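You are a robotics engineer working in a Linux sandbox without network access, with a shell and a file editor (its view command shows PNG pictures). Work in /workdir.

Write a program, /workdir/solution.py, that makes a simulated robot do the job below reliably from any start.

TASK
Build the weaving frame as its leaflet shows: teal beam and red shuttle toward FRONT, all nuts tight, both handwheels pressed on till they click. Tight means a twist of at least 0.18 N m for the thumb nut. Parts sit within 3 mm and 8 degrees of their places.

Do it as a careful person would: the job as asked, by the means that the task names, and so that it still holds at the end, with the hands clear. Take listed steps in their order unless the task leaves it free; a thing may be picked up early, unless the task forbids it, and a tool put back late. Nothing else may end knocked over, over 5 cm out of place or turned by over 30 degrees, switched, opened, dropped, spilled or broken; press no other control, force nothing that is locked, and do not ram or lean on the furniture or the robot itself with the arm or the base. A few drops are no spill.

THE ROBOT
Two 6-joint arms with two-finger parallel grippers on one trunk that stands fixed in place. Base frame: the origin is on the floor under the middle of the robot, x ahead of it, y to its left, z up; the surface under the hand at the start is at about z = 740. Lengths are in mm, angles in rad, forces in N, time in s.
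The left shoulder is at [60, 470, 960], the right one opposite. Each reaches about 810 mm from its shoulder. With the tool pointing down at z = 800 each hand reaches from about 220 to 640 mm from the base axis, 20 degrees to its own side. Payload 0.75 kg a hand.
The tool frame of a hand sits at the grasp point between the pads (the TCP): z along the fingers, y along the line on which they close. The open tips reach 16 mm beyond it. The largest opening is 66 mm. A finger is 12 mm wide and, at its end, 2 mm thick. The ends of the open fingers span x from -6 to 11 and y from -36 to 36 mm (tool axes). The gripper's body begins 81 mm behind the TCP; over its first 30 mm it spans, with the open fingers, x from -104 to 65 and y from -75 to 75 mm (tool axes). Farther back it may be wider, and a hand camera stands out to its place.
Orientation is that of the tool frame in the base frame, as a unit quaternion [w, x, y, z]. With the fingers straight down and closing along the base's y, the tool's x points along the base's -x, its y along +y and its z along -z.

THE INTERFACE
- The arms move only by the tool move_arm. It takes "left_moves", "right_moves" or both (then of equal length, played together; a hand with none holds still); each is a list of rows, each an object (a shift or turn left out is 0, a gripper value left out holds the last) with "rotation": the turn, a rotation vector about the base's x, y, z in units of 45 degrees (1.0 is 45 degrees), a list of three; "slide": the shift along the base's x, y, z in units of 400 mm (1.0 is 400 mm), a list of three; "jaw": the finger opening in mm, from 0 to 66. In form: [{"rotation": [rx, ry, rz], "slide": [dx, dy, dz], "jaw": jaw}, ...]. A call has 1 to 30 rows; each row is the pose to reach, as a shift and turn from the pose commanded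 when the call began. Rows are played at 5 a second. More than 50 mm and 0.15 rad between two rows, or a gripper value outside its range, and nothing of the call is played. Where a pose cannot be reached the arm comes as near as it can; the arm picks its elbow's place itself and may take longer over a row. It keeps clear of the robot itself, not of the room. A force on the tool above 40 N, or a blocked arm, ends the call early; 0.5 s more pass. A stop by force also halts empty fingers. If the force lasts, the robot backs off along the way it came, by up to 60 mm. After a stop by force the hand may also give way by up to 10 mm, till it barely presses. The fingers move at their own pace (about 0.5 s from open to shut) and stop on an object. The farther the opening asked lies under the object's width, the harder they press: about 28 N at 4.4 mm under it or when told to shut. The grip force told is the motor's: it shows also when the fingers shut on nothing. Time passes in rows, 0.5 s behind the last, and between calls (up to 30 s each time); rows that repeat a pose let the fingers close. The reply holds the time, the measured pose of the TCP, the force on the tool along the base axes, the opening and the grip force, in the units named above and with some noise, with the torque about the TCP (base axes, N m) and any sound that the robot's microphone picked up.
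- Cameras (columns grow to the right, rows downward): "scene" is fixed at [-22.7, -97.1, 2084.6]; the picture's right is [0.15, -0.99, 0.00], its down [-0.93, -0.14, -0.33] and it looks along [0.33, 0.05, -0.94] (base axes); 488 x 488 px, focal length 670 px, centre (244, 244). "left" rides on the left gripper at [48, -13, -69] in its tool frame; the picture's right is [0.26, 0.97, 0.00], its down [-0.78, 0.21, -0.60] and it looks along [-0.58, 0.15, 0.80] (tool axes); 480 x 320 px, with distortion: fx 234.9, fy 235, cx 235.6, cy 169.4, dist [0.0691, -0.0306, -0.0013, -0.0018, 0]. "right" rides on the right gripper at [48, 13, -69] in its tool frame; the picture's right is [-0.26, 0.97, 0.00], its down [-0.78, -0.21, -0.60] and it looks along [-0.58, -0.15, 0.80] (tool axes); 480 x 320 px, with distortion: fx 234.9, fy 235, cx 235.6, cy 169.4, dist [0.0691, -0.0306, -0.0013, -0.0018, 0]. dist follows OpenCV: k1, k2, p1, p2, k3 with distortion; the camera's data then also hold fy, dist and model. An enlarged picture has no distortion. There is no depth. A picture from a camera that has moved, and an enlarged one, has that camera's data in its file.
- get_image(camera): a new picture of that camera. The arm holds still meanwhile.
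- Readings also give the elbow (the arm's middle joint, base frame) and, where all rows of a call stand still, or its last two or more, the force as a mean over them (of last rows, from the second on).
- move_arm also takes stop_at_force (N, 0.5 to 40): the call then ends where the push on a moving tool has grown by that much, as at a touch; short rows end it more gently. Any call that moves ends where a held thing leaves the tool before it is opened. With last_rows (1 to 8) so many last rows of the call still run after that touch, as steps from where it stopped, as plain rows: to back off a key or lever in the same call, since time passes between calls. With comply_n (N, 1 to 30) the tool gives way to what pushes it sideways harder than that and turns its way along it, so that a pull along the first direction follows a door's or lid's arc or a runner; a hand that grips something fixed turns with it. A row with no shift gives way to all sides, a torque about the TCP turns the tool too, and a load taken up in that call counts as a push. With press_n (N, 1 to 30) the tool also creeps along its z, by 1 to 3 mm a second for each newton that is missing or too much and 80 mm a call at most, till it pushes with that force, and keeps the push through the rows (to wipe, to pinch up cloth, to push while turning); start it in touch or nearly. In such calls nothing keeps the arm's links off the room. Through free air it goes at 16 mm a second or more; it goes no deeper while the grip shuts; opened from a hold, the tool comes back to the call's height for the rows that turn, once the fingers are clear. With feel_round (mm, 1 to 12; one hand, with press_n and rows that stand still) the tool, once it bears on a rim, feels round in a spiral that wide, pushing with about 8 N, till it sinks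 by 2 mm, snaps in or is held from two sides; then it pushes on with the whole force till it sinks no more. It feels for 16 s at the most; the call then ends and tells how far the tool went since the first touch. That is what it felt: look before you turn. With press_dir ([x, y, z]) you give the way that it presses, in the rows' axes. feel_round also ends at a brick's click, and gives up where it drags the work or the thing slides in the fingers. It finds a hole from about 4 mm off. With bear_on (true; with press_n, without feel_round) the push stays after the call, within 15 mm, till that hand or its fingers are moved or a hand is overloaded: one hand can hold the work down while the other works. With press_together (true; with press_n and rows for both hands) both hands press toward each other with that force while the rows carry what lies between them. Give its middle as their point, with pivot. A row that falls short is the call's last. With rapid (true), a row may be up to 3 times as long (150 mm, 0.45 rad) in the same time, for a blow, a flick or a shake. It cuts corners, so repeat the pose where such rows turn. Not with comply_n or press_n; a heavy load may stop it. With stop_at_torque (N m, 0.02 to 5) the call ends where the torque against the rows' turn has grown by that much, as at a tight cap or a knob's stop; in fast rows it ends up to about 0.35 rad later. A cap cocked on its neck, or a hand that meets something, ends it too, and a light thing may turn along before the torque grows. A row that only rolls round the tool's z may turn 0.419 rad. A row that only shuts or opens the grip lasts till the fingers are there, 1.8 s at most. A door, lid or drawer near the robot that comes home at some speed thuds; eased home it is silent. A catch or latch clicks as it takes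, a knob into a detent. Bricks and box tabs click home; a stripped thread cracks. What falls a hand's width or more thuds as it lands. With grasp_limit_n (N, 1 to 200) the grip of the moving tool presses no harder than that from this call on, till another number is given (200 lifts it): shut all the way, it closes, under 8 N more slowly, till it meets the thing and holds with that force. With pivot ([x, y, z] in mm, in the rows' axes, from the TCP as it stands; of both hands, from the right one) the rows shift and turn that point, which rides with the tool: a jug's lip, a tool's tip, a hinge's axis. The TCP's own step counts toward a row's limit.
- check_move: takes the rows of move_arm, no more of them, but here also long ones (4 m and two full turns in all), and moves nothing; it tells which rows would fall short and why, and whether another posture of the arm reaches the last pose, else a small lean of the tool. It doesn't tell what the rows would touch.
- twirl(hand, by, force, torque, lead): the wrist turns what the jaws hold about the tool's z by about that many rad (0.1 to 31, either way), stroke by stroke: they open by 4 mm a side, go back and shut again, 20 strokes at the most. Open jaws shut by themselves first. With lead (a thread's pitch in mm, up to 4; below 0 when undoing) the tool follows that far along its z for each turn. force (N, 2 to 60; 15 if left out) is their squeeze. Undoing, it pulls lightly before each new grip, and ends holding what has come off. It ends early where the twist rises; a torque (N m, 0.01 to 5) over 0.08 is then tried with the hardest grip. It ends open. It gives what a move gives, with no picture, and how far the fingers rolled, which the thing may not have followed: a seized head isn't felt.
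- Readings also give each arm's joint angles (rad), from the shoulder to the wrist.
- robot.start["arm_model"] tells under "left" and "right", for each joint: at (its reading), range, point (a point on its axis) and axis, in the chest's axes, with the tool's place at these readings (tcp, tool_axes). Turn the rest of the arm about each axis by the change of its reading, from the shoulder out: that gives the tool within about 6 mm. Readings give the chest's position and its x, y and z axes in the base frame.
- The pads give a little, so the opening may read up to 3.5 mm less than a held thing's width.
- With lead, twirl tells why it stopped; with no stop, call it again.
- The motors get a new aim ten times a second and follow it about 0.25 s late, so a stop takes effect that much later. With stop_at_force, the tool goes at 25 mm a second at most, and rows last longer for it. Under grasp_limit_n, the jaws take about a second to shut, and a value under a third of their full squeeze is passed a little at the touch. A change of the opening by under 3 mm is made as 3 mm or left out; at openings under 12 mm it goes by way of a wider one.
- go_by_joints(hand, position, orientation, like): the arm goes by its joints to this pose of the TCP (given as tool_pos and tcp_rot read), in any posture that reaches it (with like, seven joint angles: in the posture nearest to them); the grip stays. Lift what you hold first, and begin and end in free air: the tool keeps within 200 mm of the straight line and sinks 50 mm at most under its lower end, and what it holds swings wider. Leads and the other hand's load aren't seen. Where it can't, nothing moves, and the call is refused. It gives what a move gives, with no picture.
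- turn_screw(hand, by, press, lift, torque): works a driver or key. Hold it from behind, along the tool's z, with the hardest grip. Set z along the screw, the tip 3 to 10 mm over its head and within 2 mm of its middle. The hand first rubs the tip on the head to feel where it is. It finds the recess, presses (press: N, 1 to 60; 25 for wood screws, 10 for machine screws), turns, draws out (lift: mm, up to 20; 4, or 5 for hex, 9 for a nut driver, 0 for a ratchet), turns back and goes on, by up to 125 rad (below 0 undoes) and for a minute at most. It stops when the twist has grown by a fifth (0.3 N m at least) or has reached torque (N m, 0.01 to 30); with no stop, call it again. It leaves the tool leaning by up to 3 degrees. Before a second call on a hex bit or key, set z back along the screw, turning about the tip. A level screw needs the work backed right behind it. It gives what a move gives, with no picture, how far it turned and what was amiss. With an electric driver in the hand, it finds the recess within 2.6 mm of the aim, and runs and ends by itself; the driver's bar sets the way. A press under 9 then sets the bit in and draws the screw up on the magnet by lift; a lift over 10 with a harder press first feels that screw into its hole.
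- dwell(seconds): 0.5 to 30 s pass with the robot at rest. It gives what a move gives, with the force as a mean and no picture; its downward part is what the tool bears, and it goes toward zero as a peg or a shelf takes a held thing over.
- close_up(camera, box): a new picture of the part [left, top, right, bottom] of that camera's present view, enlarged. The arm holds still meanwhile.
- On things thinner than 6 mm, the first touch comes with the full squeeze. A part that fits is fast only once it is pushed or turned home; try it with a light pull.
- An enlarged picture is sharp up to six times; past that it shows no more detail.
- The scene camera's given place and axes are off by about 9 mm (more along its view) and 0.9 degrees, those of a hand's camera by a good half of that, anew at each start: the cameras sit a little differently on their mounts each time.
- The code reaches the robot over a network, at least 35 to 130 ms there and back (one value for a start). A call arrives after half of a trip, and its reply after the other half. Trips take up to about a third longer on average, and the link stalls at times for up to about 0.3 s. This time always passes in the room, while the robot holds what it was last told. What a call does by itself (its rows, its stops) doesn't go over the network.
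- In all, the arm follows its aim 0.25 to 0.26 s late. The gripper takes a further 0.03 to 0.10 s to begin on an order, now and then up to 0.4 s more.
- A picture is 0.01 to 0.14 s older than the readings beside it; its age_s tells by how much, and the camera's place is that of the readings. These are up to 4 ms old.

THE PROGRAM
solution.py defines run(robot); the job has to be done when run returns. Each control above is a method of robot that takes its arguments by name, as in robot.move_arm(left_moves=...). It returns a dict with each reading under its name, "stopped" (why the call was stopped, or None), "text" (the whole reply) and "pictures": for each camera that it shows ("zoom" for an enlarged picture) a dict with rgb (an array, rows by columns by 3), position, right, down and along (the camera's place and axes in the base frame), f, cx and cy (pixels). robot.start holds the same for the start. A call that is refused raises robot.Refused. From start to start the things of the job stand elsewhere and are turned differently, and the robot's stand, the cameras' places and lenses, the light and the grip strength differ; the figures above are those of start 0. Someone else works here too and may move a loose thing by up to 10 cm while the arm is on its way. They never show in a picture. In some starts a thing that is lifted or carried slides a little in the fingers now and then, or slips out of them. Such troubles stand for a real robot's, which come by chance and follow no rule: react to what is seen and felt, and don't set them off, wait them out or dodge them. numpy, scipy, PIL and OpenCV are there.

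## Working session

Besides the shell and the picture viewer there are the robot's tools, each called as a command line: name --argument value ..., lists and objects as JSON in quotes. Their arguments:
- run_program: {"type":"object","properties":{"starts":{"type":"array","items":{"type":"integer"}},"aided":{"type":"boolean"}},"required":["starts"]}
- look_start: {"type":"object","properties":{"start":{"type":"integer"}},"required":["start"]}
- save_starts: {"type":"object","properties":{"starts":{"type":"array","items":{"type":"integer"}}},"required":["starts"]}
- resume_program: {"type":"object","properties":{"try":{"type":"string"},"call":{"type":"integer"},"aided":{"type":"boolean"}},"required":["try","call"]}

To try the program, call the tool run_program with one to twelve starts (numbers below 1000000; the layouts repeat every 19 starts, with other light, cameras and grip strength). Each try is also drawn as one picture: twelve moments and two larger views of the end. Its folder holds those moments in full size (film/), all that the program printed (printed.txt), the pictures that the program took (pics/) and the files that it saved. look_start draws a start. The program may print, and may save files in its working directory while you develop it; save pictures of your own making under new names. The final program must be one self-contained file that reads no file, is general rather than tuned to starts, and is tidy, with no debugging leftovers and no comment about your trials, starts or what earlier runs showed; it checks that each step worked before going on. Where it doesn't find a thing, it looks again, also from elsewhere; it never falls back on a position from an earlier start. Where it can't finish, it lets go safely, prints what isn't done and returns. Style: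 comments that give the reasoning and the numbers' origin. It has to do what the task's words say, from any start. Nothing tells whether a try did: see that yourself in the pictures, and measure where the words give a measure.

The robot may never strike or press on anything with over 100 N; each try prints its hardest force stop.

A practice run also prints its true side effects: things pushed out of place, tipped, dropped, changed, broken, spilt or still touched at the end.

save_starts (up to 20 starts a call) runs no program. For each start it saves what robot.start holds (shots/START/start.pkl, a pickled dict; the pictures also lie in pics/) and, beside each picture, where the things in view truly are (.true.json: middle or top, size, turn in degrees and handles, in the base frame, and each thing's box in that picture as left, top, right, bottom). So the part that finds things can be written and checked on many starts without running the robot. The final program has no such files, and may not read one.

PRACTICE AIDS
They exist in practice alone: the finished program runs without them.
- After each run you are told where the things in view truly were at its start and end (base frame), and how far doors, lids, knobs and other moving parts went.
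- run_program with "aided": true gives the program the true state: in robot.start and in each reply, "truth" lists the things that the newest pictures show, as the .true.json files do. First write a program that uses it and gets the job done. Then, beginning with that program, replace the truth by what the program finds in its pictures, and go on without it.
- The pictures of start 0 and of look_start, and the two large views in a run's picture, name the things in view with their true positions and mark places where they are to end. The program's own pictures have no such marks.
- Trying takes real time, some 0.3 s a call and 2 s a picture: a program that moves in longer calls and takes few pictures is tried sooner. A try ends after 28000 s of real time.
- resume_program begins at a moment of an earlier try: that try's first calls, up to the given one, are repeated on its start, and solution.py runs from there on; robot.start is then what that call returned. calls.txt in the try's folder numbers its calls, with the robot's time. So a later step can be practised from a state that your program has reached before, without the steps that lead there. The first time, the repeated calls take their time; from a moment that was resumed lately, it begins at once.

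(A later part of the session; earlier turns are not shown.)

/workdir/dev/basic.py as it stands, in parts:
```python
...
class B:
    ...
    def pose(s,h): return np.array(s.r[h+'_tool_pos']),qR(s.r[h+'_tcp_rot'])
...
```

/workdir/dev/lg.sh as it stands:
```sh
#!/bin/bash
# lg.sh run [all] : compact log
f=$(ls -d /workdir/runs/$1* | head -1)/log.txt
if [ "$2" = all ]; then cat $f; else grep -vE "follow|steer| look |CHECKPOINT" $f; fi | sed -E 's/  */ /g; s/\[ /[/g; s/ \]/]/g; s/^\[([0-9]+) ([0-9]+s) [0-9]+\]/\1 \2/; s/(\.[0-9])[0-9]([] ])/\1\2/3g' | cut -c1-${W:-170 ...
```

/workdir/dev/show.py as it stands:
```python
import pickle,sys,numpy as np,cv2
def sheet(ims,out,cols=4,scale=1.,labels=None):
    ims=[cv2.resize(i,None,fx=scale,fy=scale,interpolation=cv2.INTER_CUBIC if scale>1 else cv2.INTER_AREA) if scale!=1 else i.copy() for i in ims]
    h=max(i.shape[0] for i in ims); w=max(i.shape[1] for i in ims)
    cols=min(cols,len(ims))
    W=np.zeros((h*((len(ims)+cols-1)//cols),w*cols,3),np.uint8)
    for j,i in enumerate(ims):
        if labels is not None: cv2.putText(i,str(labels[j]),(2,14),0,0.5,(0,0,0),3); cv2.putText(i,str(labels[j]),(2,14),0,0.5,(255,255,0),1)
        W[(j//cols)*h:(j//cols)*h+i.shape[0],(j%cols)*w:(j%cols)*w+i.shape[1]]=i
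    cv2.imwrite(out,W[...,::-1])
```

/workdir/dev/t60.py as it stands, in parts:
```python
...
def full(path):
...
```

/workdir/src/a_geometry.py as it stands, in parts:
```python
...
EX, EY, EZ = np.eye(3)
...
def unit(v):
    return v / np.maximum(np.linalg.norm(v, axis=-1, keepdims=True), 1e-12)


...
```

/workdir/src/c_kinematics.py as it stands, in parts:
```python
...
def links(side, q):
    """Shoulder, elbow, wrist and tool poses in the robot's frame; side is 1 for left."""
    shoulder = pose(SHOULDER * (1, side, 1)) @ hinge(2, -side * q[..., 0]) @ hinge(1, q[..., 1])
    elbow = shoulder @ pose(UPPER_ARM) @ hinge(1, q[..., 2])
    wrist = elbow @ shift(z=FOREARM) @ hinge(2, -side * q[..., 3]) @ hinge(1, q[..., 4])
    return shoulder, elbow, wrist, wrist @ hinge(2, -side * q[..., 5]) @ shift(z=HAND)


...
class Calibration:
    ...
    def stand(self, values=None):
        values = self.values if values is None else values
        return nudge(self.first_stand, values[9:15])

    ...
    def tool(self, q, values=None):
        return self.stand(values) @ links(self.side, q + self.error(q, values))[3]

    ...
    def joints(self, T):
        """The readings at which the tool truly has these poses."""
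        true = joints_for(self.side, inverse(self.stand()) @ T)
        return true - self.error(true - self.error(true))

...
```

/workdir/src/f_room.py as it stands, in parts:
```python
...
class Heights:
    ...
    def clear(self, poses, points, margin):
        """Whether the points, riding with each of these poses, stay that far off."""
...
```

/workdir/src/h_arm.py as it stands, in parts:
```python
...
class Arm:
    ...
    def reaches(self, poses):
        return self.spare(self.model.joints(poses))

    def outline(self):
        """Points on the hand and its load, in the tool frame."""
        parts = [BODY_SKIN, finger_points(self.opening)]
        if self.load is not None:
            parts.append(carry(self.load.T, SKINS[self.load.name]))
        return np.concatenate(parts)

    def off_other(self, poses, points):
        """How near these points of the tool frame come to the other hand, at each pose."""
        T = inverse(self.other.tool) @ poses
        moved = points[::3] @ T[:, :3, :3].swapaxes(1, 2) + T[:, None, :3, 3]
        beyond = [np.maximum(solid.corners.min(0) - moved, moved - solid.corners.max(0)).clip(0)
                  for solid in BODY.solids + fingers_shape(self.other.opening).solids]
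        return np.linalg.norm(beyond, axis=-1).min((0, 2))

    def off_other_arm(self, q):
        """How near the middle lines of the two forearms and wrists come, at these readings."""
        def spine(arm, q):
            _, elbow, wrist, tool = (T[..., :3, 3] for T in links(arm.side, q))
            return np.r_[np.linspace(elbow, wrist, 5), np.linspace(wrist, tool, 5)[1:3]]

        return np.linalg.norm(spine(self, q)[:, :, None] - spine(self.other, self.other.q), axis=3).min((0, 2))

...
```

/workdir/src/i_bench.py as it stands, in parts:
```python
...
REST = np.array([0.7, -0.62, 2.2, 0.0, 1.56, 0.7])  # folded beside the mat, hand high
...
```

```bash
cd /workdir/dev && cat slat.py | head -30; for s in 76 77 83 84 87; do echo "=== $s"; W=120 ./lg.sh 060_start$s | awk '/MOVE shuttle|MOVE shed/{f=1} f' | grep -E 'MOVE|lowered .* of 0.0|SEATED\? s|felt|TROUBLE' | head -24; done
```

```text
import sys,re,glob
names=sys.argv[2].split(',') if len(sys.argv)>2 else ['heddle','shuttle','shed stick']
for f in sorted(glob.glob(f'/workdir/runs/{sys.argv[1]}*/log.txt')):
    cur=None; out=[]
    for l in open(f):
        l=re.sub(r' +',' ',l)
        m=re.search(r'MOVE (.*?) (left|right) ',l)
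        if m:
            cur=m.group(1) if m.group(1) in names else None
            if cur: out.append(f'\n   {cur[:4]} {m.group(2)[0]}:')
        if not cur: continue
        if ' watch ' in l: out.append('W'+re.search(r'\[ ?([\d.]*) ?\]$',l.strip()).group(1)[:3])
        m=re.search(r'peck \d+ height (\S+) (\w+)',l)
        if m: out.append(f'p{float(m.group(1)):.0f}'+'T'*(m.group(2)=='True'))
        m=re.search(r'lowered (\S+) of (\S+)',l)
        if m and float(m.group(1))>float(m.group(2))+1.5: out.append(f's{float(m.group(1)):.0f}')
        if 'rubbed' in l: out.append('r')
        if 'SEATED?' in l: out.append('?')
        if 'TROUBLE' in l: out.append('!'+l.split('TROUBLE')[1].strip()[-14:])
    print(f.split('/')[-2],''.join(o if o[0]=='\n' else ' '+o for o in out)[:900])
=== 76
1076 1766s MOVE shuttle right 3.4 to [-30. 0.] lean [0. -0.26 -0.97]
1134 1825s lowered 5.06 of 0.0 owed 10.3 [-0.8 -0.8 -5.06 13.9 -17.4 -1.8] [1.4 2.2 8.6]
1140 1836s SEATED? shuttle [[0.32, 0.57, 0.32, 0.3]]
1144 1852s SEATED? shuttle [[0.32, 0.56, 0.32, 0.3], [0.23, 0.55, 0.28, 0.17]]
1150 1869s SEATED? shuttle [[0.29, 0.56, 0.32, 0.33], [0.22, 0.56, 0.28, 0.19], [0.19, 0.52, 0.17, 0.1]]
1152 1873s SEATED? shuttle [[0.31, 0.58, 0.33, 0.32], [0.23, 0.57, 0.28, 0.18], [0.2, 0.51, 0.19, 0.1], [0.66, 0.67, 0.4
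1152 1873s TROUBLE the shuttle does not sit in its place 
1161 1894s MOVE shuttle left 3.66 to [-30. 0.] lean [0. 0. -1.]
1199 1930s lowered 4.89 of 0.0 owed 4.89 [1.1 0.8 -4.8 -21.3 23.6 2.7] [-4.0 5.0 7.1]
1204 1940s SEATED? shuttle [[0.66, 0.71, 0.64, 0.62]]
1207 1949s SEATED? shuttle [[0.68, 0.71, 0.62, 0.66], [0.27, 0.64, 0.33, 0.23]]
1213 1967s SEATED? shuttle [[0.66, 0.71, 0.64, 0.67], [0.26, 0.58, 0.33, 0.22], [0.29, 0.61, 0.31, 0.2]]
1215 1970s SEATED? shuttle [[0.67, 0.7, 0.67, 0.65], [0.26, 0.58, 0.32, 0.22], [0.29, 0.62, 0.32, 0.2], [0.69, 0.64, 0.5
1215 1970s TROUBLE the shuttle does not sit in its place 
1223 1990s MOVE shed stick right 3.43 to [30. 0.] lean [0. 0. -1.]
1268 2041s lowered 5.53 of 0.0 owed 8.48 [-1.2 -0.6 -5.5 19.2 11.7 0.3] [5.9 6.3 7.2]
1273 2050s SEATED? shed stick [[0.7, 0.66, 0.52, 0.55]]
1276 2060s SEATED? shed stick [[0.66, 0.62, 0.52, 0.54], [0.74, 0.29, 0.31, 0.26]]
1276 2060s MOVE shuttle left 4.7 to [-30. 0.] lean [0. 0. -1.]
1322 2108s lowered 1.0 of 0.0 owed 5.67 [0.87 0.8 -1. -30.3 22.1 -0.3] [-6.3 3.4 8.1]
1325 2112s SEATED? shuttle [[0.72, 0.65, 0.66, 0.59]]
1328 2121s SEATED? shuttle [[0.72, 0.64, 0.65, 0.58], [0.77, 0.35, 0.34, 0.15]]
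1335 2141s SEATED? side True 0.91 [-0.11 -0.1 -0.4 0.0 -3.4 4.5]
1335 2141s SEATED? side True 1.0 [0.4 0.85 -0.03 2.0 -5.5 0.0]
=== 77
1092 1762s MOVE shuttle right 2.94 to [-30. 0.] lean [0. 0. -1.]
1106 1786s TROUBLE the shuttle does not show in the hand 
1113 1800s MOVE shed stick right 3.45 to [30. 0.] lean [0. 0. -1.]
1150 1839s lowered 4.63 of 0.0 owed 6.98 [-1.0 0.5 -4.6 -14.2 -35.1 2.2] [-2.8 -4.7 7.5]
1155 1848s SEATED? shed stick [[0.26, 0.46, 0.25, 0.26]]
1158 1858s SEATED? shed stick [[0.26, 0.47, 0.24, 0.26], [0.29, 0.62, 0.27, 0.24]]
1165 1877s SEATED? shed stick [[0.3, 0.47, 0.24, 0.26], [0.32, 0.62, 0.27, 0.23], [0.24, 0.5, 0.32, 0.2]]
1169 1889s SEATED? shed stick [[0.3, 0.46, 0.25, 0.26], [0.32, 0.62, 0.27, 0.23], [0.23, 0.5, 0.32, 0.2], [0.45, 0.81, 0
1169 1889s TROUBLE the shed stick does not sit in its place 
1175 1896s MOVE shuttle right 4.11 to [-30. 0.] lean [0. -0.26 -0.9]
1224 1948s lowered 4.63 of 0.0 owed 6.46 [-0.5 -0.0 -4.6 5.3 -24.1 3.8] [-0.6 -2.5 8.2]
1229 1957s SEATED? shuttle [[0.73, 0.63, 0.68, 0.59]]
1233 1967s SEATED? shuttle [[0.71, 0.62, 0.68, 0.6], [0.27, 0.25, 0.7, 0.24]]
1237 1974s SEATED? shuttle [[0.71, 0.62, 0.68, 0.59], [0.28, 0.27, 0.68, 0.24], [0.26, 0.34, 0.66, 0.2]]
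1239 1977s SEATED? shuttle [[0.71, 0.62, 0.67, 0.6], [0.29, 0.27, 0.7, 0.27], [0.25, 0.35, 0.67, 0.25], [0.51, 0.48, 0.7
1239 1977s TROUBLE the shuttle does not sit in its place 
1245 1984s MOVE shed stick right 4.81 to [30. 0.] lean [0. 0. -1.]
1247 1988s TROUBLE the shed stick lies otherwise than planned for 
1251 1992s MOVE shed stick right 4.55 to [30. 0.] lean [0. 0. -1.]
1253 1995s TROUBLE the shed stick lies otherwise than planned for 
1257 1999s MOVE shed stick right 4.55 to [30. 0.] lean [0. 0. -1.]
1295 2046s lowered 4.5 of 0.0 owed 3.95 [-0.75 0.6 -4.5 13.2 -25.5 -4.0] [-0.3 -2.7 8.1]
1301 2057s SEATED? shed stick [[0.28, 0.6, 0.24, 0.28]]
1305 2074s SEATED? shed stick [[0.29, 0.61, 0.24, 0.28], [0.22, 0.55, 0.32, 0.29]]
=== 83
1062 1632s MOVE shed stick right 4.35 to [30. 0.] lean [0. 0.26 -0.9]
1110 1684s lowered 2.01 of 0.0 owed 12.29 [-0.6 -0.7 -2.0 20.6 -2.8 -0.6] [-1.5 -1.5 5.9]
1113 1687s SEATED? shed stick [[0.31, 0.27, 0.38, 0.27]]
1116 1696s SEATED? shed stick [[0.31, 0.26, 0.39, 0.26], [0.27, 0.29, 0.51, 0.31]]
1122 1715s SEATED? shed stick [[0.31, 0.28, 0.39, 0.25], [0.27, 0.27, 0.52, 0.26], [0.28, 0.35, 0.49, 0.3]]
1124 1716s SEATED? shed stick [[0.31, 0.28, 0.39, 0.25], [0.28, 0.28, 0.52, 0.27], [0.29, 0.35, 0.5, 0.3], [0.26, 0.37, 
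1124 1716s TROUBLE the shed stick does not sit in its place 
1131 1731s MOVE shed stick left 5.66 to [30. 0.] lean [0. 0.26 -0.9]
1133 1734s TROUBLE the shed stick lies otherwise than planned for 
1139 1741s MOVE shed stick right 4.96 to [30. 0.] lean [0. -0.26 -0.9]
1142 1749s TROUBLE the shed stick is not where it was 
1176 1795s MOVE shuttle right 3.5 to [-30. 0.] lean [0. -0.26 -0.97]
1216 1842s lowered 0.74 of 0.0 owed 6.34 [-0.2 -0.6 -0.7 -0.9 32.8 2.3] [-0.9 -0.8 7.2]
1219 1845s SEATED? shuttle [[0.63, 0.27, 0.24, 0.16]]
1219 1845s TROUBLE no way to bring the shed stick to its place 
1225 1891s TROUBLE no way to bring the shed stick to its place 
1229 1924s TROUBLE no way to bring the shed stick to its place 
1233 1958s TROUBLE no way to bring the shed stick to its place 
1237 1991s TROUBLE no way to bring the shed stick to its place 
1241 2024s TROUBLE no way to bring the shed stick to its place 
1245 2057s TROUBLE no way to bring the shed stick to its place 
1249 2090s TROUBLE no way to bring the shed stick to its place 
1253 2124s TROUBLE no way to bring the shed stick to its place 
1257 2157s TROUBLE no way to bring the shed stick to its place 
=== 84
948 1505s MOVE shuttle right 3.43 to [-30. 0.] lean [0. 0. -1.]
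1002 1572s lowered 5.2 of 0.0 owed 11.21 [-0.13 -0.9 -5.2 38.1 0.7 1.7] [-1.4 -2. 7.0]
1007 1582s SEATED? shuttle [[0.27, 0.36, 0.61, 0.38]]
1010 1590s SEATED? shuttle [[0.26, 0.31, 0.61, 0.42], [0.28, 0.3, 0.69, 0.26]]
1016 1604s SEATED? shuttle [[0.26, 0.32, 0.61, 0.39], [0.29, 0.29, 0.69, 0.23], [0.66, 0.43, 0.73, 0.4]]
1018 1608s SEATED? shuttle [[0.26, 0.32, 0.61, 0.43], [0.29, 0.29, 0.69, 0.26], [0.65, 0.44, 0.74, 0.3], [0.28, 0.29, 0.
1018 1608s TROUBLE the shuttle does not sit in its place 
1025 1620s MOVE shuttle left 3.97 to [-30. 0.] lean [0. 0. -1.]
1065 1661s lowered 5.21 of 0.0 owed 3.05 [-0.6 0.9 -5.2 -21.5 -9.3 0.2] [0.3 -1.1 7.7]
1070 1671s SEATED? shuttle [[0.18, 0.58, 0.37, 0.5]]
1073 1680s SEATED? shuttle [[0.21, 0.55, 0.37, 0.48], [0.21, 0.51, 0.21, 0.19]]
1077 1686s SEATED? shuttle [[0.2, 0.57, 0.37, 0.5], [0.2, 0.51, 0.21, 0.18], [0.33, 0.7, 0.47, 0.55]]
1079 1693s SEATED? shuttle [[0.22, 0.59, 0.37, 0.48], [0.2, 0.52, 0.21, 0.14], [0.47, 0.72, 0.47, 0.5], [0.64, 0.59, 0.4
1079 1693s TROUBLE the shuttle does not sit in its place 
1085 1700s MOVE shed stick right 4.01 to [30. 0.] lean [0. -0.26 -0.9]
1138 1769s lowered 4.53 of 0.0 owed 12.66 [0.0 -0.6 -4.5 7.8 35.1 -4.2] [-2.3 -2.0 3.2]
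1140 1776s lowered 0.13 of 0.0 owed 0.0 [0. -0. -0.13 3.6 34.0 -0.] [3.6 5.4 1.8]
1143 1780s SEATED? shed stick [[0.58, 0.58, 0.46, 0.51]]
1146 1790s SEATED? shed stick [[0.58, 0.57, 0.52, 0.53], [0.8, 0.43, 0.35, 0.31]]
1146 1790s MOVE shuttle left 5.21 to [-30. 0.] lean [0. 0. -1.]
1157 1810s TROUBLE the shuttle does not show in the hand 
1164 1819s MOVE shuttle left 4.7 to [-30. 0.] lean [0. 0. -1.]
1199 1853s lowered 2.85 of 0.0 owed 2.81 [-0.4 -0.2 -2.8 -6.1 -18.8 -1.2] [-1.9 4.5 7.4]
1201 1860s lowered 0.06 of 0.0 owed 0.0 [0. 0. -0.06 -14.1 -19.1 -0.] [-0.7 0.0 -0.6]
=== 87
1274 1952s MOVE shuttle right 2.93 to [-30. 0.] lean [0. 0. -1.]
1349 2038s lowered 7.1 of 0.0 owed 9.2 [1.25 -1.35 -7.1 20.3 5.7 -2.7] [-3.8 -0.0 7.3]
1360 2052s lowered 0.32 of 0.0 owed 9.3 [-0.38 -0.0 -0.3 27.4 -4.3 0.2] [-0.7 -1.8 0.5]
1363 2055s SEATED? shuttle [[0.71, 0.64, 0.64, 0.55]]
1366 2064s SEATED? shuttle [[0.71, 0.64, 0.64, 0.21], [0.8, 0.24, 0.27, 0.13]]
1366 2064s MOVE shed stick right 3.54 to [30. 0.] lean [0. 0. -1.]
1408 2113s lowered 5.15 of 0.0 owed 9.69 [-0.5 -0.8 -5.1 11.6 -6.1 -2.2] [-0.1 1.6 7.1]
1413 2122s SEATED? shed stick [[0.31, 0.38, 0.25, 0.31]]
1417 2134s SEATED? shed stick [[0.29, 0.38, 0.26, 0.31], [0.36, 0.54, 0.36, 0.28]]
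1424 2153s SEATED? shed stick [[0.29, 0.38, 0.26, 0.3], [0.36, 0.55, 0.35, 0.28], [0.27, 0.61, 0.27, 0.34]]
1426 2160s SEATED? shed stick [[0.29, 0.38, 0.27, 0.31], [0.37, 0.54, 0.36, 0.29], [0.27, 0.61, 0.27, 0.3], [0.34, 0.47,
1426 2160s TROUBLE the shed stick does not sit in its place 
1435 2175s MOVE shed stick left 4.67 to [30. 0.] lean [0. 0. -1.]
1490 2241s lowered 3.48 of 0.0 owed 3.19 [1.3 0.8 -3.4 -19.0 6.2 3.0] [1.3 -4.6 8.3]
1495 2251s SEATED? shed stick [[0.69, 0.63, 0.72, 0.69]]
1498 2260s SEATED? shed stick [[0.69, 0.64, 0.72, 0.68], [0.33, 0.29, 0.51, 0.31]]
1504 2278s SEATED? shed stick [[0.69, 0.65, 0.72, 0.69], [0.33, 0.31, 0.51, 0.3], [0.28, 0.32, 0.58, 0.3]]
1506 2285s SEATED? shed stick [[0.7, 0.65, 0.72, 0.7], [0.32, 0.3, 0.52, 0.3], [0.29, 0.33, 0.64, 0.31], [0.23, 0.2, 0.5
1506 2285s TROUBLE the shed stick does not sit in its place 
1515 2300s MOVE shed stick left 4.86 to [30. 0.] lean [0. 0. -1.]
1519 2312s TROUBLE the shed stick lies otherwise than planned for 
1525 2327s MOVE shed stick left 4.98 to [30. 0.] lean [0. -0.26 -0.9]
1568 2371s lowered 4.08 of 0.0 owed 11.13 [-0.7 1.1 -4.0 -28.2 -4.1 -1.8] [1.9 -3.2 9.2]
1573 2380s SEATED? shed stick [[0.44, 0.47, 0.35, 0.38]]
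```

```bash
cd /workdir && cat src/i_bench.py; cd dev; W=150 ./lg.sh 060_start82 all | cut -c1-150 | sed -n '1,200p' | grep -nE 'TROUBLE|follow|MOVE|PLAN|found' | tail -22 | head -16
```

```text
# ======================================================================================
# The bench: what is known of the room, getting about in it, and looking at things.
# ======================================================================================

DOWN = spin(EY, np.pi)  # the tool pointing down, its camera on the robot's side
REST = np.array([0.7, -0.62, 2.2, 0.0, 1.56, 0.7])  # folded beside the mat, hand high
MAT_OVER_FLOOR = 749.0  # the table's 740 and the mat's 9; the calibration refines it


class Bench:
    def __init__(self, robot):
        self.robot = robot
        self.arms = [Arm(robot, name) for name in ("left", "right")]
        self.arms[0].other, self.arms[1].other = self.arms[::-1]
        self.fixtures = [Thing(name, SHAPES[name], pose()) for name in ("mat", "table")]
        self.parts = [Thing(name, SHAPES[name]) for name, kind in KINDS.items()
                      for _ in range(kind[0])]
        self.base, self.surveyed = self.parts[0], False
        self.failures = 0  # each one changes what is tried next

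    @property
    def things(self):
        return self.fixtures + [part for part in self.parts if part.T is not None]

    def heights(self, without=(), more=()):
        placed = [(t.shape, t.T) for t in self.things
                  if t.holder is None and t not in without and t.name != "table"]
        if any(part.T is None for part in self.parts):  # then keep over the tallest of them
            placed.append((Shape([box(both(260), both(430), (0, 95), "wood")]), pose()))
        return Heights(self.arms[0].model.stand(), placed + list(more))

    def route(self, arm, goal):
        """Joint knots to the goal that keep clear, by way of raised poses if need be."""
        points, heights = arm.outline(), self.heights()

        def raised(q, lift):
            T = arm.model.tool(q)
            inward = unit((arm.model.stand() @ links(arm.side, q)[0] - T)[:3, 3] * (1, 1, 0))
            poses = np.array([pose(EZ * lift + inward * pull) @ T for pull in (0, 20, 50, 90)])
            able = np.flatnonzero(arm.reaches(poses) > 0)
            return [arm.model.joints(poses[able[0]])] if lift and len(able) else []

        lifts = sorted(itertools.product((0, 25, 50, 90, 140), repeat=2), key=sum)
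        for margin, (first, last) in itertools.product((12.0, 6.0), lifts):
            knots = [arm.q] + raised(arm.q, first) + raised(goal, last) + [goal]
            path = np.concatenate([np.linspace(a, b, 2 + int(np.abs(b - a).max() / 0.015))
                                   for a, b in zip(knots, knots[1:])])
            poses, spare = arm.model.tool(path), arm.spare(path)
            # The ends may be tighter than the way between them, and straight up is always out.
            starting, ending = (np.linalg.norm(gap(poses, T)[:, :3], axis=1) < 2 * margin
                                for T in (poses[0], poses[-1]))
            if (spare.min() >= min(spare[0] - 0.01, max(spare[-1], -0.04) - 0.01, 0)
                    and heights.clear(poses[~starting & ~ending], points, margin).all()
                    and heights.clear(poses[ending | starting & (first == 0)], points, 0.8).all()):
                hands, arms = arm.off_other(poses, points), arm.off_other_arm(path) - 80
                if all(room.min() >= min(room[0] - 3, 2 * margin) for room in (hands, arms)):
                    return knots[1:]
        raise Trouble(f"no free way for the {arm.name} arm")

    def travel(self, arm, goal, jaw=None, alone=True):
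        """Takes an arm to these joint readings through free air. Unless both are to work
        together, the other one first goes to its rest."""
        if alone:
            try:
                self.rest(arm.other)
            except Trouble:  # this one may be in its way
                self.rest(arm)
                self.rest(arm.other)
        knots = self.route(arm, goal)
        arm.bias = pose()
        reply = arm.follow(arm.paced(knots, 36 if arm.load is None else 26), jaw)
        far, turned = size_of(gap(arm.tool, arm.model.tool(goal)))
        if reply["stopped"] or far > 20 or turned > 6:
            log('travel', arm.q - goal)  #DEV
            raise Trouble(f"the {arm.name} arm was held up on its way")

    def rest(self, arm):
        if np.abs(arm.q - REST).max() > 0.1:
            self.travel(arm, REST, alone=False)

    def outlooks(self, arm, target, distance):
        """The joint readings and tool poses that show a point ahead of the fingers, with the
        heading and the two leans of each, and how steeply it looks down."""
        mount = arm.model.mount()
        spot = carry(mount, unit(np.array([0, -0.36, 1])) * distance)  # clear of the fingers
        out = unit((target - arm.shoulder) * (1, 1, 0))
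        choices = np.array(list(itertools.product(
            range(-180, 180, 15), range(-30, 61, 10), range(-30, 31, 15)))) * DEG
        tilts = Rotation.from_rotvec(choices[:, 1:2] * np.cross(out, EZ) + choices[:, 2:] * out)
        poses = hinge(2, choices[:, 0]) @ DOWN
        poses[:, :3, :3] = tilts.as_matrix() @ poses[:, :3, :3]
        poses[:, :3, 3] = target - poses[:, :3, :3] @ spot
        steepness = -unit(target - (poses @ mount)[:, :3, 3])[:, 2]
        good = (arm.reaches(poses) > 0.02) & (steepness > 0.45)
        return arm.model.joints(poses)[good], poses[good], choices[good], steepness[good]

    def viewpoints(self, arm, target, distance, heading=None, lean=(0, 0)):
        """Joint readings that show a point, best first."""
        q, poses, choices, steepness = self.outlooks(arm, target, distance)
        cost = np.linalg.norm(choices[:, 1:] - np.array(lean) * DEG, axis=1) + 3 * (1 - steepness)
        cost += (0.15 * np.abs(q - arm.q).max(1) if heading is None
                 else 0.7 * np.abs(wrap(choices[:, 0] - heading * DEG)))
        good = np.argsort(cost)[:120]
        return q[good[self.heights().clear(poses[good], arm.outline(), 12.0)]]

    def view_of(self, arm, target, distance, heading=None, lean=(0, 0)):
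        """Goes and looks at a point. Returns None if this arm cannot get it in view."""
        for farther in (1.0, 1.25, 1.6):
            goals = self.viewpoints(arm, np.array(target, float), distance * farther, heading, lean)
            if len(goals):
                self.travel(arm, goals[0], WIDEST if arm.load is None else None)
                return arm.look()
        return None

    def calibrate(self, arm):
        """Finds the camera's seat and the arm's errors. Returns views of its half of the mat."""
        side = arm.side
        # The first view takes in a corner of the mat, which tells the bold squares apart.
        corner, distance = np.array([-120, side * 290.0, 0]), 290 - 25 * (self.failures % 4)
        self.travel(arm, self.viewpoints(arm, corner, distance, (0, 25, -25)[self.failures % 3])[0])
        shots = []
        for opening in (22.0, 42.0, WIDEST):
            arm.grip(opening)
            shots.append((arm.shoot(), arm.opening))
        arm.model.first_mount, agrees = find_mount(side, shots)
        log('mount', arm.name, gap(nominal_mount(side), arm.model.first_mount) * [1, 1, 1, 1e3, 1e3, 1e3], agrees)  #DEV
        if not arm.look(shots[-1][0]).placed:
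            for distance, heading in ((220, 0), (200, 30), (240, -30), (170, 0)):
                view = self.view_of(arm, (-125, side * 305, 0), distance, side * heading)
                if view is not None and view.placed:
                    break
            else:
                raise Trouble(f"the {arm.name} hand's camera does not make out the mat's grid")
        # Headings and leans differ, so that each joint's error shows.
        views = [self.view_of(arm, (x, side * y, 0), 250, side * heading, (ahead, side * aside))
                 for x, y, heading, ahead, aside in (
                     (-110, 200, 0, 0, 0), (-70, 320, 60, -10, 15), (70, 320, 15, 0, -15),
                     (90, 200, -30, 10, 0), (0, 200, -75, 20, 15), (-120, 50, -30, 10, -15),
                     (60, 30, 0, 20, 0))]
        views = [view for view in views if view is not None]
        if sum(view.placed for view in views) < 4:
            raise Trouble(f"the {arm.name} hand's views of the mat do not agree")
        return views

    def unfold(self):
        """From wherever they start, both arms go outward, level or rising, to their rests."""
        paths = [arm.paced(arm.straight(arm.model.tool(REST)), 36) for arm in self.arms]
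        count = max(len(path) for path in paths)
        rows = {arm.name + "_moves": arm.rows(arm.aims(np.r_[path, [REST] * count][:count])[0], WIDEST)
                for arm, path in zip(self.arms, paths)}
        self.arms[0].note(self.robot.move_arm(**rows))

    def nearest_arms(self, point):
        """The arms, the nearer one first; but one with a load comes last."""
        return sorted(self.arms, key=lambda arm: (arm.load is not None, np.linalg.norm(arm.shoulder - point)))

    def look_at(self, point, distance, heading=None):
        for arm in self.nearest_arms(point):
            view = self.view_of(arm, point, distance, heading)
            if view is not None:
                return view
        return None

    def side_views(self, arm, part, T, more=(), shunned=()):
        """The joint readings and tool poses from which an arm's camera sees the face of a long
        part at pose T, best first, and their costs. more: what else may hide it."""
        half = (part.shape.high - part.shape.low) / 2
        along = np.eye(3)[half.argmax()]
        target, points = carry(T, part.shape.middle), carry(T, SKINS[part.name][::5])
        q, poses = (np.concatenate(v) for v in zip(*[self.outlooks(arm, target, far)[:2]
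                                                     for far in (190, 230, 280)]))
        mount = arm.model.mount()
        cameras = (poses @ mount)[:, :3, 3]
        sight = unit(target - cameras)
        cost = (np.linalg.norm(target - cameras, axis=1) / 150 + 0.15 * np.abs(q - arm.q).max(1)
                + 4 * np.linalg.norm(np.abs(sight @ T[:3, :3]) - np.where(along, 0.3, 0.67), axis=1))
        for view in shunned:
            cost += 1.5 * (sight @ unit(target - view.T[:3, 3]) > np.cos(25 * DEG))
        # Both ends should be in the picture, and clear of the fingers.
        ends = carry(T, part.shape.middle + np.outer(both(0.95), half * along))
        ends = inverse(poses @ mount) @ np.r_[ends.T, [[1, 1]]]
        ends = (ends[:, :3] / ends[:, 2:3]).swapaxes(1, 2).reshape(-1, 3)
        lost = cast([(Thing("fingers", fingers_shape(WIDEST)), inverse(mount))], np.zeros(3), ends)[1] != UNKNOWN
        cost += (lost | (np.abs(ends[:, :2]) > (0.95, 0.66)).any(1)).reshape(-1, 2).sum(1)
        stage = [(t, t.T) for t in self.things if t in self.parts and t is not part and t.holder is None]
        cells = np.rint(6 * sight) @ (400, 20, 1)
        for cell in np.unique(cells):
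            camera = cameras[cells == cell].mean(0)
            met = cast(stage + list(more), camera, unit(points - camera))[0]
            cost[cells == cell] += 6 * np.mean(met < np.linalg.norm(points - camera, axis=1) - 4)
        best = np.argsort(cost)[:900]
        best = best[self.heights().clear(poses[best], arm.outline(), 12.0)]
        return q[best], poses[best], cost[best]

    def look_across(self, part, shunned):
        """A view of a long part from the side, by a free hand, and from elsewhere than before."""
        offers = [(cost[0], arm, q[0]) for arm in self.arms if arm.load is None
                  for q, _, cost in [self.side_views(arm, part, part.T, (), shunned)] if len(q)]
        if not offers:
            return None
        _, arm, q = min(offers, key=lambda offer: offer[0])
        self.travel(arm, q, WIDEST)
        return arm.look()

    def haunts(self, name):
        """The poses at which a part is looked for first."""
        return [pose(place) for place in HOLDERS.get(name, ())]

    def find_all(self, parts, views, near=None):
        """Finds the parts whose places are unknown. While some stay missing, it goes and
        looks at doubtful matches and where the views show least, first round the place where
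        they last were. With more views, it is content with weaker matches."""
        spots = np.array(list(itertools.product(range(-180, 181, 30), range(-360, 421, 30), [0.0])))
        wanted = np.ones(len(spots))
        if near is not None:
            wanted += 8 * (np.linalg.norm((spots - near)[:, :2], axis=1) < 130)
        close = np.linalg.norm(spots[:, None] - spots, axis=2) < 75
        views, counted, studied = list(views), 0, []
        caps = [part for part in parts if part.name == "cap" and part.T is None]
        for round_ in range(18):
            hints = []
            for name in KINDS:
                missing = [part for part in parts if part.name == name and part.T is None]
                if missing and views:
                    hints += search(missing, self.haunts(name), views, self.things, self.arms[0].model.stand(),
                                    max(0.7 - 0.05 * round_, ENOUGH))
            if all(part.T is not None for part in parts):
                # Seen from above only, a cap's height and which way up it lies are in doubt.
                fresh = [cap for cap in caps if all(np.linalg.norm(cap.middle - place) > 25 for place in studied)]
                if not fresh:
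                    return
                for cap in fresh:
                    studied.append(cap.middle)
                    first = [view for view in [self.look_across(cap, ())] if view]
                    views += first + [view for view in [self.look_across(cap, first)] if view]
                for cap in fresh:
                    cap.T = None
                continue
            for view in views[counted:]:
                depth, pixels = view.depth(spots), view.project(spots)
                met = cast(view.stage(self.things), view.T[:3, 3], view.rays(pixels))[0]
                wanted[view.holds(pixels, 15) & (met > depth - 25) & (depth < 380)] *= 0.3
            counted = len(views)
            spot = np.argmax(close @ wanted)
            target = hints[0] if hints and round_ % 2 == 0 else spots[spot]
            wanted[np.linalg.norm(spots - target, axis=1) < 75] *= 0.5
            view = self.look_at(target, 230, (0, 50, -50)[round_ % 3])
            views += [view] * (view is not None)
        raise Trouble("not to be found: " + ", ".join(part.name for part in parts if part.T is None))

    def survey(self):
        """Finds the mat, calibrates both arms and finds all parts, each time from the start."""
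        for arm in self.arms:
            self.rest(arm)
        pictures = [reply["pictures"]["scene"] for reply in (self.robot.start, self.robot.get_image(camera="scene"))]
        mat = find_mat(pictures, MAT_OVER_FLOOR)
        log('mat', mat[:3, 3], yaw_of(mat) / DEG)  #DEV
        if mat is None:
            raise Trouble("the mat is not to be found")
        for arm in self.arms:
            arm.model, arm.bias = Calibration(arm.side, inverse(mat)), pose()
        for part in self.parts:
            part.T = None
        self.find_all(self.parts, [view for arm in self.arms for view in self.calibrate(arm)])
        self.surveyed = True
72:63 130s follow left 24 [0.93 0.3 0.17 -0.2 10.9 -1.8] [-1.6 2.8 0.4]
74:64 130s found cap 1.16 [131.2 307.3 10.6] [0. 0.01 1.] -91
75:64 130s found cap 1.16 [24.1 303.2 7.2] [0.16 0.0 0.9] -176
76:64 130s found cap 0.9 [-121.4 379.5 -1.7] [-0.16 0.01 0.9] -1
77:64 130s TROUBLE no free way for the left arm 
79:64 130s TROUBLE no free way for the left arm 
81:64 130s TROUBLE no free way for the left arm 
83:64 130s TROUBLE no free way for the left arm 
85:64 130s TROUBLE no free way for the left arm 
87:64 130s TROUBLE no free way for the left arm 
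89:64 130s TROUBLE no free way for the left arm 
91:64 130s TROUBLE no free way for the left arm 
93:64 130s TROUBLE no free way for the left arm 
95:64 130s TROUBLE no free way for the left arm 
97:64 130s TROUBLE no free way for the left arm 
99:64 130s TROUBLE no free way for the left arm 
```

```bash
cd /workdir/dev && cat t89.py | head -40; sed -n 1,30p t60.py; grep -n "def load_view" -A16 core.py
```

```text
# slats: merit of the pose kept from the take, against a fit with the roll held
from core import *
for d in sys.argv[2:]:
    d=glob.glob(f'/workdir/runs/{sys.argv[1]}_start{d}')[0]
    L=open(d+'/log.txt').read().splitlines(); name=None
    for k,l in enumerate(L):
        if 'MOVE' in l: name=next((s for s in SLATS if s in l),None); 
        if 'gripped' in l: inhand=None; ns=[]
        m=re.search(r'#(\d+) look (\w+)',l)
        if m and name: ns=(ns+[(int(m.group(1)),m.group(2))])[-2:]
        if ' peck ' in l and name:
            vs=[load_view(f'{d}/views/{n:03d}.pkl') for n,_ in (ns if ns[0][1]!=ns[-1][1] else ns[-1:])]
            v=vs[-1]; tool=v.riders[0][1]; part,W=v.riders[1]
            if part.name!=name: continue
            if inhand is None: inhand=inverse(tool)@W; print('\n',d[-7:],name,end=': ')
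            for u in vs: u.riders=[(part,T) if t.name==name else (t,T) for t,T in u.riders]
            W=tool@inhand; axes=tool[:3,:3]; lever=W[:3,3]-carry(tool,PINCH)
            sl=np.block([[axes,np.cross(axes.T,lever).T],[np.zeros((3,3)),axes]])
            S=lambda *s: sl@np.diag(np.r_[s[:3],np.array(s[3:])*DEG]**2)@sl.T
            a=fit([part],vs,v.things,S(.1,.3,.1,.02,.05,.1),(2.5,1.5),[W])
            b=max((fit([part],vs,v.things,S(1.5,.5,1.5,.02,3,.6),(6.,3.,1.5),[tool@pose(PINCH)@spin(EY,s)@pose(-PINCH)@inhand],start=W) for s in (0,-.08,.08)),key=lambda r:r[2])
            g=gap(pose(PINCH),inverse(tool)@b[0][0]@inverse(inhand)@pose(PINCH))
            h=float(l.split('height')[1].split()[0])
            print(f'h{h:.0f} {100*a[2]:.0f}/{100*b[2]:.0f}'+(f'({g[0]:.0f},{g[2]:.0f},{1e3*g[4]:.0f},{1e3*g[5]:.0f})' if apart(part.shape,W,b[0][0])>1.5 else ''),end='  ')
from off import *
import off
def full(path):
    b=load_full(path,Job); d=pickle.load(open(path,'rb'))
    for p,s in zip(b.parts,d['parts']):
        for k,v in s.items():
            if k not in('holder','seat'): setattr(p,k,v)
    for s,f in zip(b.seats,d['done']): s.done=f
    for s,f in zip(b.seats,d['tried']): s.tried=f
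    b.surveyed=True
    for a in b.arms: a.opening=38 if a.load else 66
    return b
if __name__=='__main__':
  for run,c in (('47',973),('48',1001),('56',1266)):
    b=full(f'/workdir/runs/049_start{run}/state/{c}.pkl')
    m=b.best_move(False); arm=m.arm; wheel=m.part; seat=m.seat
    goal,op=b.best_twin(arm,b.base.T@seat.T)
    place=twin_like('wheel',b.base.T@shift(y=-24)@seat.T,goal); T=place@inverse(wheel.T)
    q=arm.model.joints(T); H=b.heights()
    print(run,b.base.T[:3,3],yaw_of(b.base.T)/DEG,'q',q,'spare',arm.spare(q),arm.reaches(goal@inverse(wheel.T)),'room',H.room(T[None],arm.outline()),H.room(T[None],BODY_SKIN),arm.q, T[:3,3])
8:def load_view(path):
9-    d=pickle.load(open(path,'rb')); d['rgb']=cv2.imdecode(d['rgb'],1) if d['rgb'].ndim<3 else d['rgb']; v=View(dict(rgb=d['rgb'],f=d['f'],cx=d['centre'][0]+.5,cy=d['centre'][1]+.5),d['T'],d['tint'])
10-    v.riders=[(Thing(n,fingers_shape(w) if n=='fingers' else BODY if n=='body' else SHAPES[n],T),T) for n,T,w in d['riders']]; v.things=[Thing(n,SHAPES[n],T) for n,T in d.get('things',[])]; return v
11-def overlay(view,things,sc=2,only=None,gain=1):
12-    im=cv2.resize(np.clip(view.rgb*gain,0,255).astype(np.uint8),None,fx=sc,fy=sc,interpolation=cv2.INTER_CUBIC)
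13-    st=view.stage(things)
14-    for t,_ in st:
15-        if only and t.name not in only or t.name in('table','body'): continue
16-        e=Edges(view,st,t,1.5,spacing=4./sc)
17-        if not e.count: continue
18-        off,w=e.nearest(np.zeros(e.count),1.3)
19-        for (u,v),ww in zip(view.project(e.points),w):
20-            cv2.circle(im,(int(round(((u+.5)*sc-.5)*16)),int(round(((v+.5)*sc-.5)*16))),12,(0,255,0) if ww>.25 else (255,0,255),-1,cv2.LINE_AA,4)
21-    return im
```

```bash
cd /workdir/dev && W=150 ./lg.sh 060_start82 all | sed -n '56,78p'; cat off.py | head -30; ls ../runs/060_start82/state; cat ../src/f_room.py
```

```text
46 61s found cap 0.88 [-121.7 379.6 -2.2] [-0.15 0.0 0.9] -2
47 90s follow right 14 [-0.47 -1.52 -2.2 -5.0 7.0 3.5] [2.0 0.5 1.8]
49 99s follow left 39 [-2.47 -0.05 -0.4 9.7 1.8 -9.7] [-3.1 0.3 1.6]
50 99s #17 look left True [-0.8 0.7 -0.2 8.9 8. -1.5] 5 1.91
51 106s follow left 29 [1.41 -0.21 1.7 -5.5 5.6 4.9] [0.1 -0.6 1.3]
52 106s #18 look left True [-0.2 0.1 -0.1 -0.9 1.6 1.2] 1 0.91
53 109s follow left 11 [1.14 0.75 1.1 -7.5 -1.9 -3.7] [4.1 -2.9 -1.6]
54 109s #19 look left True [-0.2 -0.5 0.4 0.9 1.5 -1.] 2 0.75
55 114s follow left 18 [0.42 -0.25 0.4 3.4 -13.8 -5.6] [3.9 -2.5 -1.8]
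56 114s #20 look left True [0.8 -0.2 1. -1.8 0.9 -0.4] 6 0.72
57 118s follow left 15 [-1.78 0.66 -3.9 7.6 5.7 -1.0] [3.2 0.4 -1.1]
58 118s #21 look left True [0.4 -0.5 1.2 3.1 -4. 2.5] 7 0.83
59 121s follow left 10 [-0.03 -1.2 1.55 -0.0 -1.9 -0.5] [3.1 -0.3 -2.5]
60 121s #22 look left True [0.1 -0.6 -0.3 2. -0.7 0.9] 2 0.77
61 124s follow left 11 [-0.81 0.74 0.9 0.1 4.6 1.4] [-2.5 0.8 0.8]
62 124s #23 look left True [0.1 -0.1 -0. -1.1 -4.1 0.7] 3 0.74
63 130s follow left 24 [0.93 0.3 0.17 -0.2 10.9 -1.8] [-1.6 2.8 0.4]
64 130s #24 look left True [1.1 0.8 0.2 -2.6 3.2 1.7] 2 0.76
64 130s found cap 1.16 [131.2 307.3 10.6] [0. 0.01 1.] -91
64 130s found cap 1.16 [24.1 303.2 7.2] [0.16 0.0 0.9] -176
64 130s found cap 0.9 [-121.4 379.5 -1.7] [-0.16 0.01 0.9] -1
64 130s TROUBLE no free way for the left arm 
64 130s CHECKPOINT 64
from core import *
class FakeRobot:
    start={}
def load_bench(path,cls=None,dxy=(0,0)):
    d=pickle.load(open(path,'rb')); cls=cls or Bench
    r=FakeRobot(); r.start={'pictures':{'scene':None}}
    for n in ('left','right'):
        r.start.update({n+'_joint angles':list(np.insert(REST,2,0)),n+'_tcp_rot':[0,0,1,0],n+'_tool_pos':[0,0,0],n+'_width':66,n+'_ft_force':[0,0,0],n+'_wrist_torque':[0,0,0]})
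    b=cls(r)
    for a,s in zip(b.arms,d['arms']):
        a.model.__dict__.update(s['model']); a.model.first_stand=shift(-dxy[0],-dxy[1])@a.model.first_stand; a.q=REST.copy(); a.aim=a.q.copy()
    for p,s in zip(b.parts,d['parts']): p.T=s['T']
    return b
STATES={0:'021_start0/state/44',7:'021_start7/state/44',13:'021_start13/state/44',8:'012_start8/state/44',1:'023_start20/state/44',2:'023_start21/state/44',3:'023_start22/state/44',4:'023_start23/state/46',5:'023_start24/state/44',6:'023_start25/state/44',9:'023_start28/state/44',10:'023_start29/state/46'}
def layout(k,cls=None):
    fake={15:(5,(0,50)),18:(13,(-100,0)),12:(2,(0,50)),17:(10,(-50,0)),16:(3,(-50,50))}
    k,d=fake.get(k,(k,(0,0)))
    return load_bench(f'/workdir/runs/{STATES[k]}.pkl',cls,d)
def load_full(path,cls):
    b=load_bench(path,cls); d=pickle.load(open(path,'rb'))
    for a,s in zip(b.arms,d['arms']): a.q=s['q']; a.bias=s['bias']
    for p,s in zip(b.parts,d['parts']):
        if s['holder']: p.holder=[a for a in b.arms if a.name==s['holder']][0]; p.holder.load=p
        if s['seat'] is not None: p.seat=b.seats[s['seat']]; p.seat.part=p
    return b
64.pkl

# ======================================================================================
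# Keeping clear: a height map of all that stands about, and points that outline a hand.
# ======================================================================================

def skin(solid, spacing):
    """Points all over a convex solid's edges and on lines between its corners."""
    corners = solid.corners
    pairs = solid.ends if len(corners) > 12 else itertools.combinations(corners, 2)
    points = np.concatenate([np.linspace(a, b, 2 + int(np.linalg.norm(b - a) / spacing))
                             for a, b in pairs])
    points = points[(points @ solid.normals.T - solid.offsets).max(1) > -0.5]
    _, first = np.unique(np.rint(points / (0.6 * spacing)), axis=0, return_index=True)
    return np.r_[corners, points[first]] if len(corners) <= 12 else points[first]


def skin_of(solids, spacing):
    return np.concatenate([skin(solid, spacing) for solid in solids])


# The gripper behind the fingers: rail and motor, an idle camera on a bracket, the camera in
# use (13 mm to either side) and the wrist, in the tool frame.
BODY = Shape([box(both(32), both(75), (-112, -81), "finger"),
              box(both(32), both(40), (-205, -112), "finger"),
              box((-116, -32), both(24), (-145, -95), "finger"),
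              box((32, 67), both(32), (-95, -66), "finger")])
BODY_SKIN = skin_of(BODY.solids, 16)
FINGER_SKIN = np.r_[skin(Solid(FINGER, "finger"), 5), skin(Solid(KNUCKLE, "finger"), 10),
                    skin(box(both(20), (4, 30), (-81, -56), "finger"), 14)]
SKINS = {name: skin_of([s for s in shape.solids if s.material != MATERIALS.index("hole")], 8)
         for name, shape in SHAPES.items() if name not in ("mat", "table")}


def finger_points(*openings):
    return np.concatenate([(FINGER_SKIN + (0, opening / 2, 0)) * (1, side, 1)
                           for opening in openings for side in (-1, 1)])


LEAFLET, PLATE_FRONT = 205.0, 182.0  # x on the mat, and ahead of the robot with 30 mm to spare
CUPBOARD = (-60.0, -470.0)  # the near corner of its tall part, with 30 mm to spare


class Heights:
    """The highest point of anything over each 1.5 mm cell, spread by a few margins."""

    CELL, LOW, SIZE = 1.5, np.array([-330.0, -540.0]), (500, 800)

    def __init__(self, stand, placed):
        """stand: the robot's pose. placed: (shape, pose) pairs."""
        x, y = np.meshgrid(*[low + np.arange(n) * self.CELL
                             for low, n in zip(self.LOW, self.SIZE)], indexing="ij")
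        # The leaflet leans back from 30 mm behind the mat; a cloth lies off its left end.
        self.top = np.where(np.abs(y) < 235, np.clip(1.35 * (x - LEAFLET), TABLE_Z, 260), TABLE_Z)
        self.top = np.maximum(self.top, np.clip(y - 430, TABLE_Z, 45)).astype(np.float32)
        # A cupboard stands by the table's right end, and the arms' plate before its front.
        self.top[y < CUPBOARD[1]] = 60
        ahead = (x - stand[0, 3]) * stand[0, 0] + (y - stand[1, 3]) * stand[1, 0]
        self.top[(y < CUPBOARD[1]) & (x > CUPBOARD[0]) & (ahead > 335)] = 2000
        self.top[ahead < PLATE_FRONT] = 82
        for shape, T in placed:
            for solid in shape.solids:
                self._add(carry(T, solid.corners))
        self.spread = {}

    def _add(self, corners):
        cells = (corners[:, 1::-1] - self.LOW[::-1]) / self.CELL
        low = np.maximum(np.floor(cells.min(0)).astype(int) - 1, 0)
        high = np.maximum(np.ceil(cells.max(0)).astype(int) + 2, 0)
        patch = self.top[low[1]:high[1], low[0]:high[0]]
        if patch.size:
            mask = np.zeros(patch.shape, np.uint8)
            hull = cv2.convexHull(np.rint((cells - low) * 16).astype(np.int32))
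            cv2.fillConvexPoly(mask, hull, 1, cv2.LINE_8, 4)
            np.maximum(patch, corners[:, 2].max(), out=patch, where=mask > 0)

    def ceiling(self, margin):
        if margin not in self.spread:
            size = 2 * int(margin / self.CELL) + 1
            disc = cv2.getStructuringElement(cv2.MORPH_ELLIPSE, (size, size))
            self.spread[margin] = cv2.dilate(self.top, disc) + margin / 2
        return self.spread[margin]

    def under(self, points, margin):
        cells = np.rint((points[..., :2] - self.LOW) / self.CELL).astype(int)
        return self.ceiling(margin)[cells[..., 0].clip(0, self.SIZE[0] - 1),
                                    cells[..., 1].clip(0, self.SIZE[1] - 1)]

    def clear(self, poses, points, margin):
        """Whether the points, riding with each of these poses, stay that far off."""
        clear = np.ones(len(poses), bool)
        # Every fifth point weeds out most poses at a fifth of the cost.
        for some in (points[::5], points):
            T = poses[clear]
            moved = some @ T[:, :3, :3].swapaxes(1, 2) + T[:, None, :3, 3]
            clear[clear] = (moved[..., 2] >= self.under(moved, margin)).all(1)
        return clear
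```

```bash
cd /workdir/dev && cat > t90.py <<'E'
from t60 import *
b=full('/workdir/runs/060_start82/state/64.pkl'); arm=b.arms[0]; arm.opening=66
print(arm.q, arm.spare(arm.q), arm.model.tool(arm.q).round(2), [p.name for p in b.parts if p.T is None])
points,heights=arm.outline(),b.heights(); goal=REST
def raised(q, lift):
    T = arm.model.tool(q)
    inward = unit((arm.model.stand() @ links(arm.side, q)[0] - T)[:3, 3] * (1, 1, 0))
    poses = np.array([pose(EZ * lift + inward * pull) @ T for pull in (0, 20, 50, 90)])
    able = np.flatnonzero(arm.reaches(poses) > 0)
    return [arm.model.joints(poses[able[0]])] if lift and len(able) else []
for first in (0,25,50,90,140):
    margin=6.
    knots=[arm.q]+raised(arm.q,first)+[goal]
    path = np.concatenate([np.linspace(a, b_, 2 + int(np.abs(b_ - a).max() / 0.015)) for a, b_ in zip(knots, knots[1:])])
    poses, spare = arm.model.tool(path), arm.spare(path)
    c=heights.clear(poses,points,margin); c2=heights.clear(poses,points,.8)
    print(first,len(knots),spare[0],spare.min(),spare.argmin(),len(path),np.flatnonzero(~c),np.flatnonzero(~c2),arm.off_other(poses, points).min(), arm.off_other_arm(path).min())
E
python t90.py
```

```text
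[ 0.85543546  0.5343869   1.69967888 -0.45645592  1.38097452 -2.86439149] 0.11560850987153604 [[   0.73   -0.68    0.1  -128.05]
 [  -0.62   -0.59    0.52  322.5 ]
 [  -0.29   -0.44   -0.85   83.93]
 [   0.      0.      0.      1.  ]] ['cap']
0 2 0.11560850987153604 0.11560850987153604 0 239 [ 0  1  2  3  4  5  6  7  8  9 10 11 12 13 14 15 16 17 18 19 20 21 22 23 24 25 26 27 28 29 30 31 32 33] [ 0  1  2  3  4  5  6  7  8  9 10 11 12 13 14 15 16 17 18 19 20 21 22 23 24 25 26 27 28 29 30 31] 412.2860535720667 536.0480561680638
25 3 0.11560850987153604 0.08761163937625938 4 246 [ 0  1  2  3  4  5  6  7  8  9 10 11 12 13 14 15 16 17 18 19 20 21] [ 0  1  2  3  4  5  6  7  8  9 10 11 12 13 14 15 16 17 18 19] 405.1514747427912 530.3384277043032
50 3 0.11560850987153604 0.05921628027121617 8 252 [0 1 2 3 4 5 6 7] [0 1 2 3 4 5 6] 398.9413161830715 525.7515121315596
90 3 0.11560850987153604 0.012840589247418599 15 262 [0 1 2 3 4 5 6 7] [0 1 2 3 4 5 6 7] 392.12817261601424 520.8192322137064
140 3 0.11560850987153604 0.005649580045669289 25 272 [0 1 2 3 4 5 6 7] [0 1 2 3 4 5 6 7] 400.43831204642174 527.6007742690023
```

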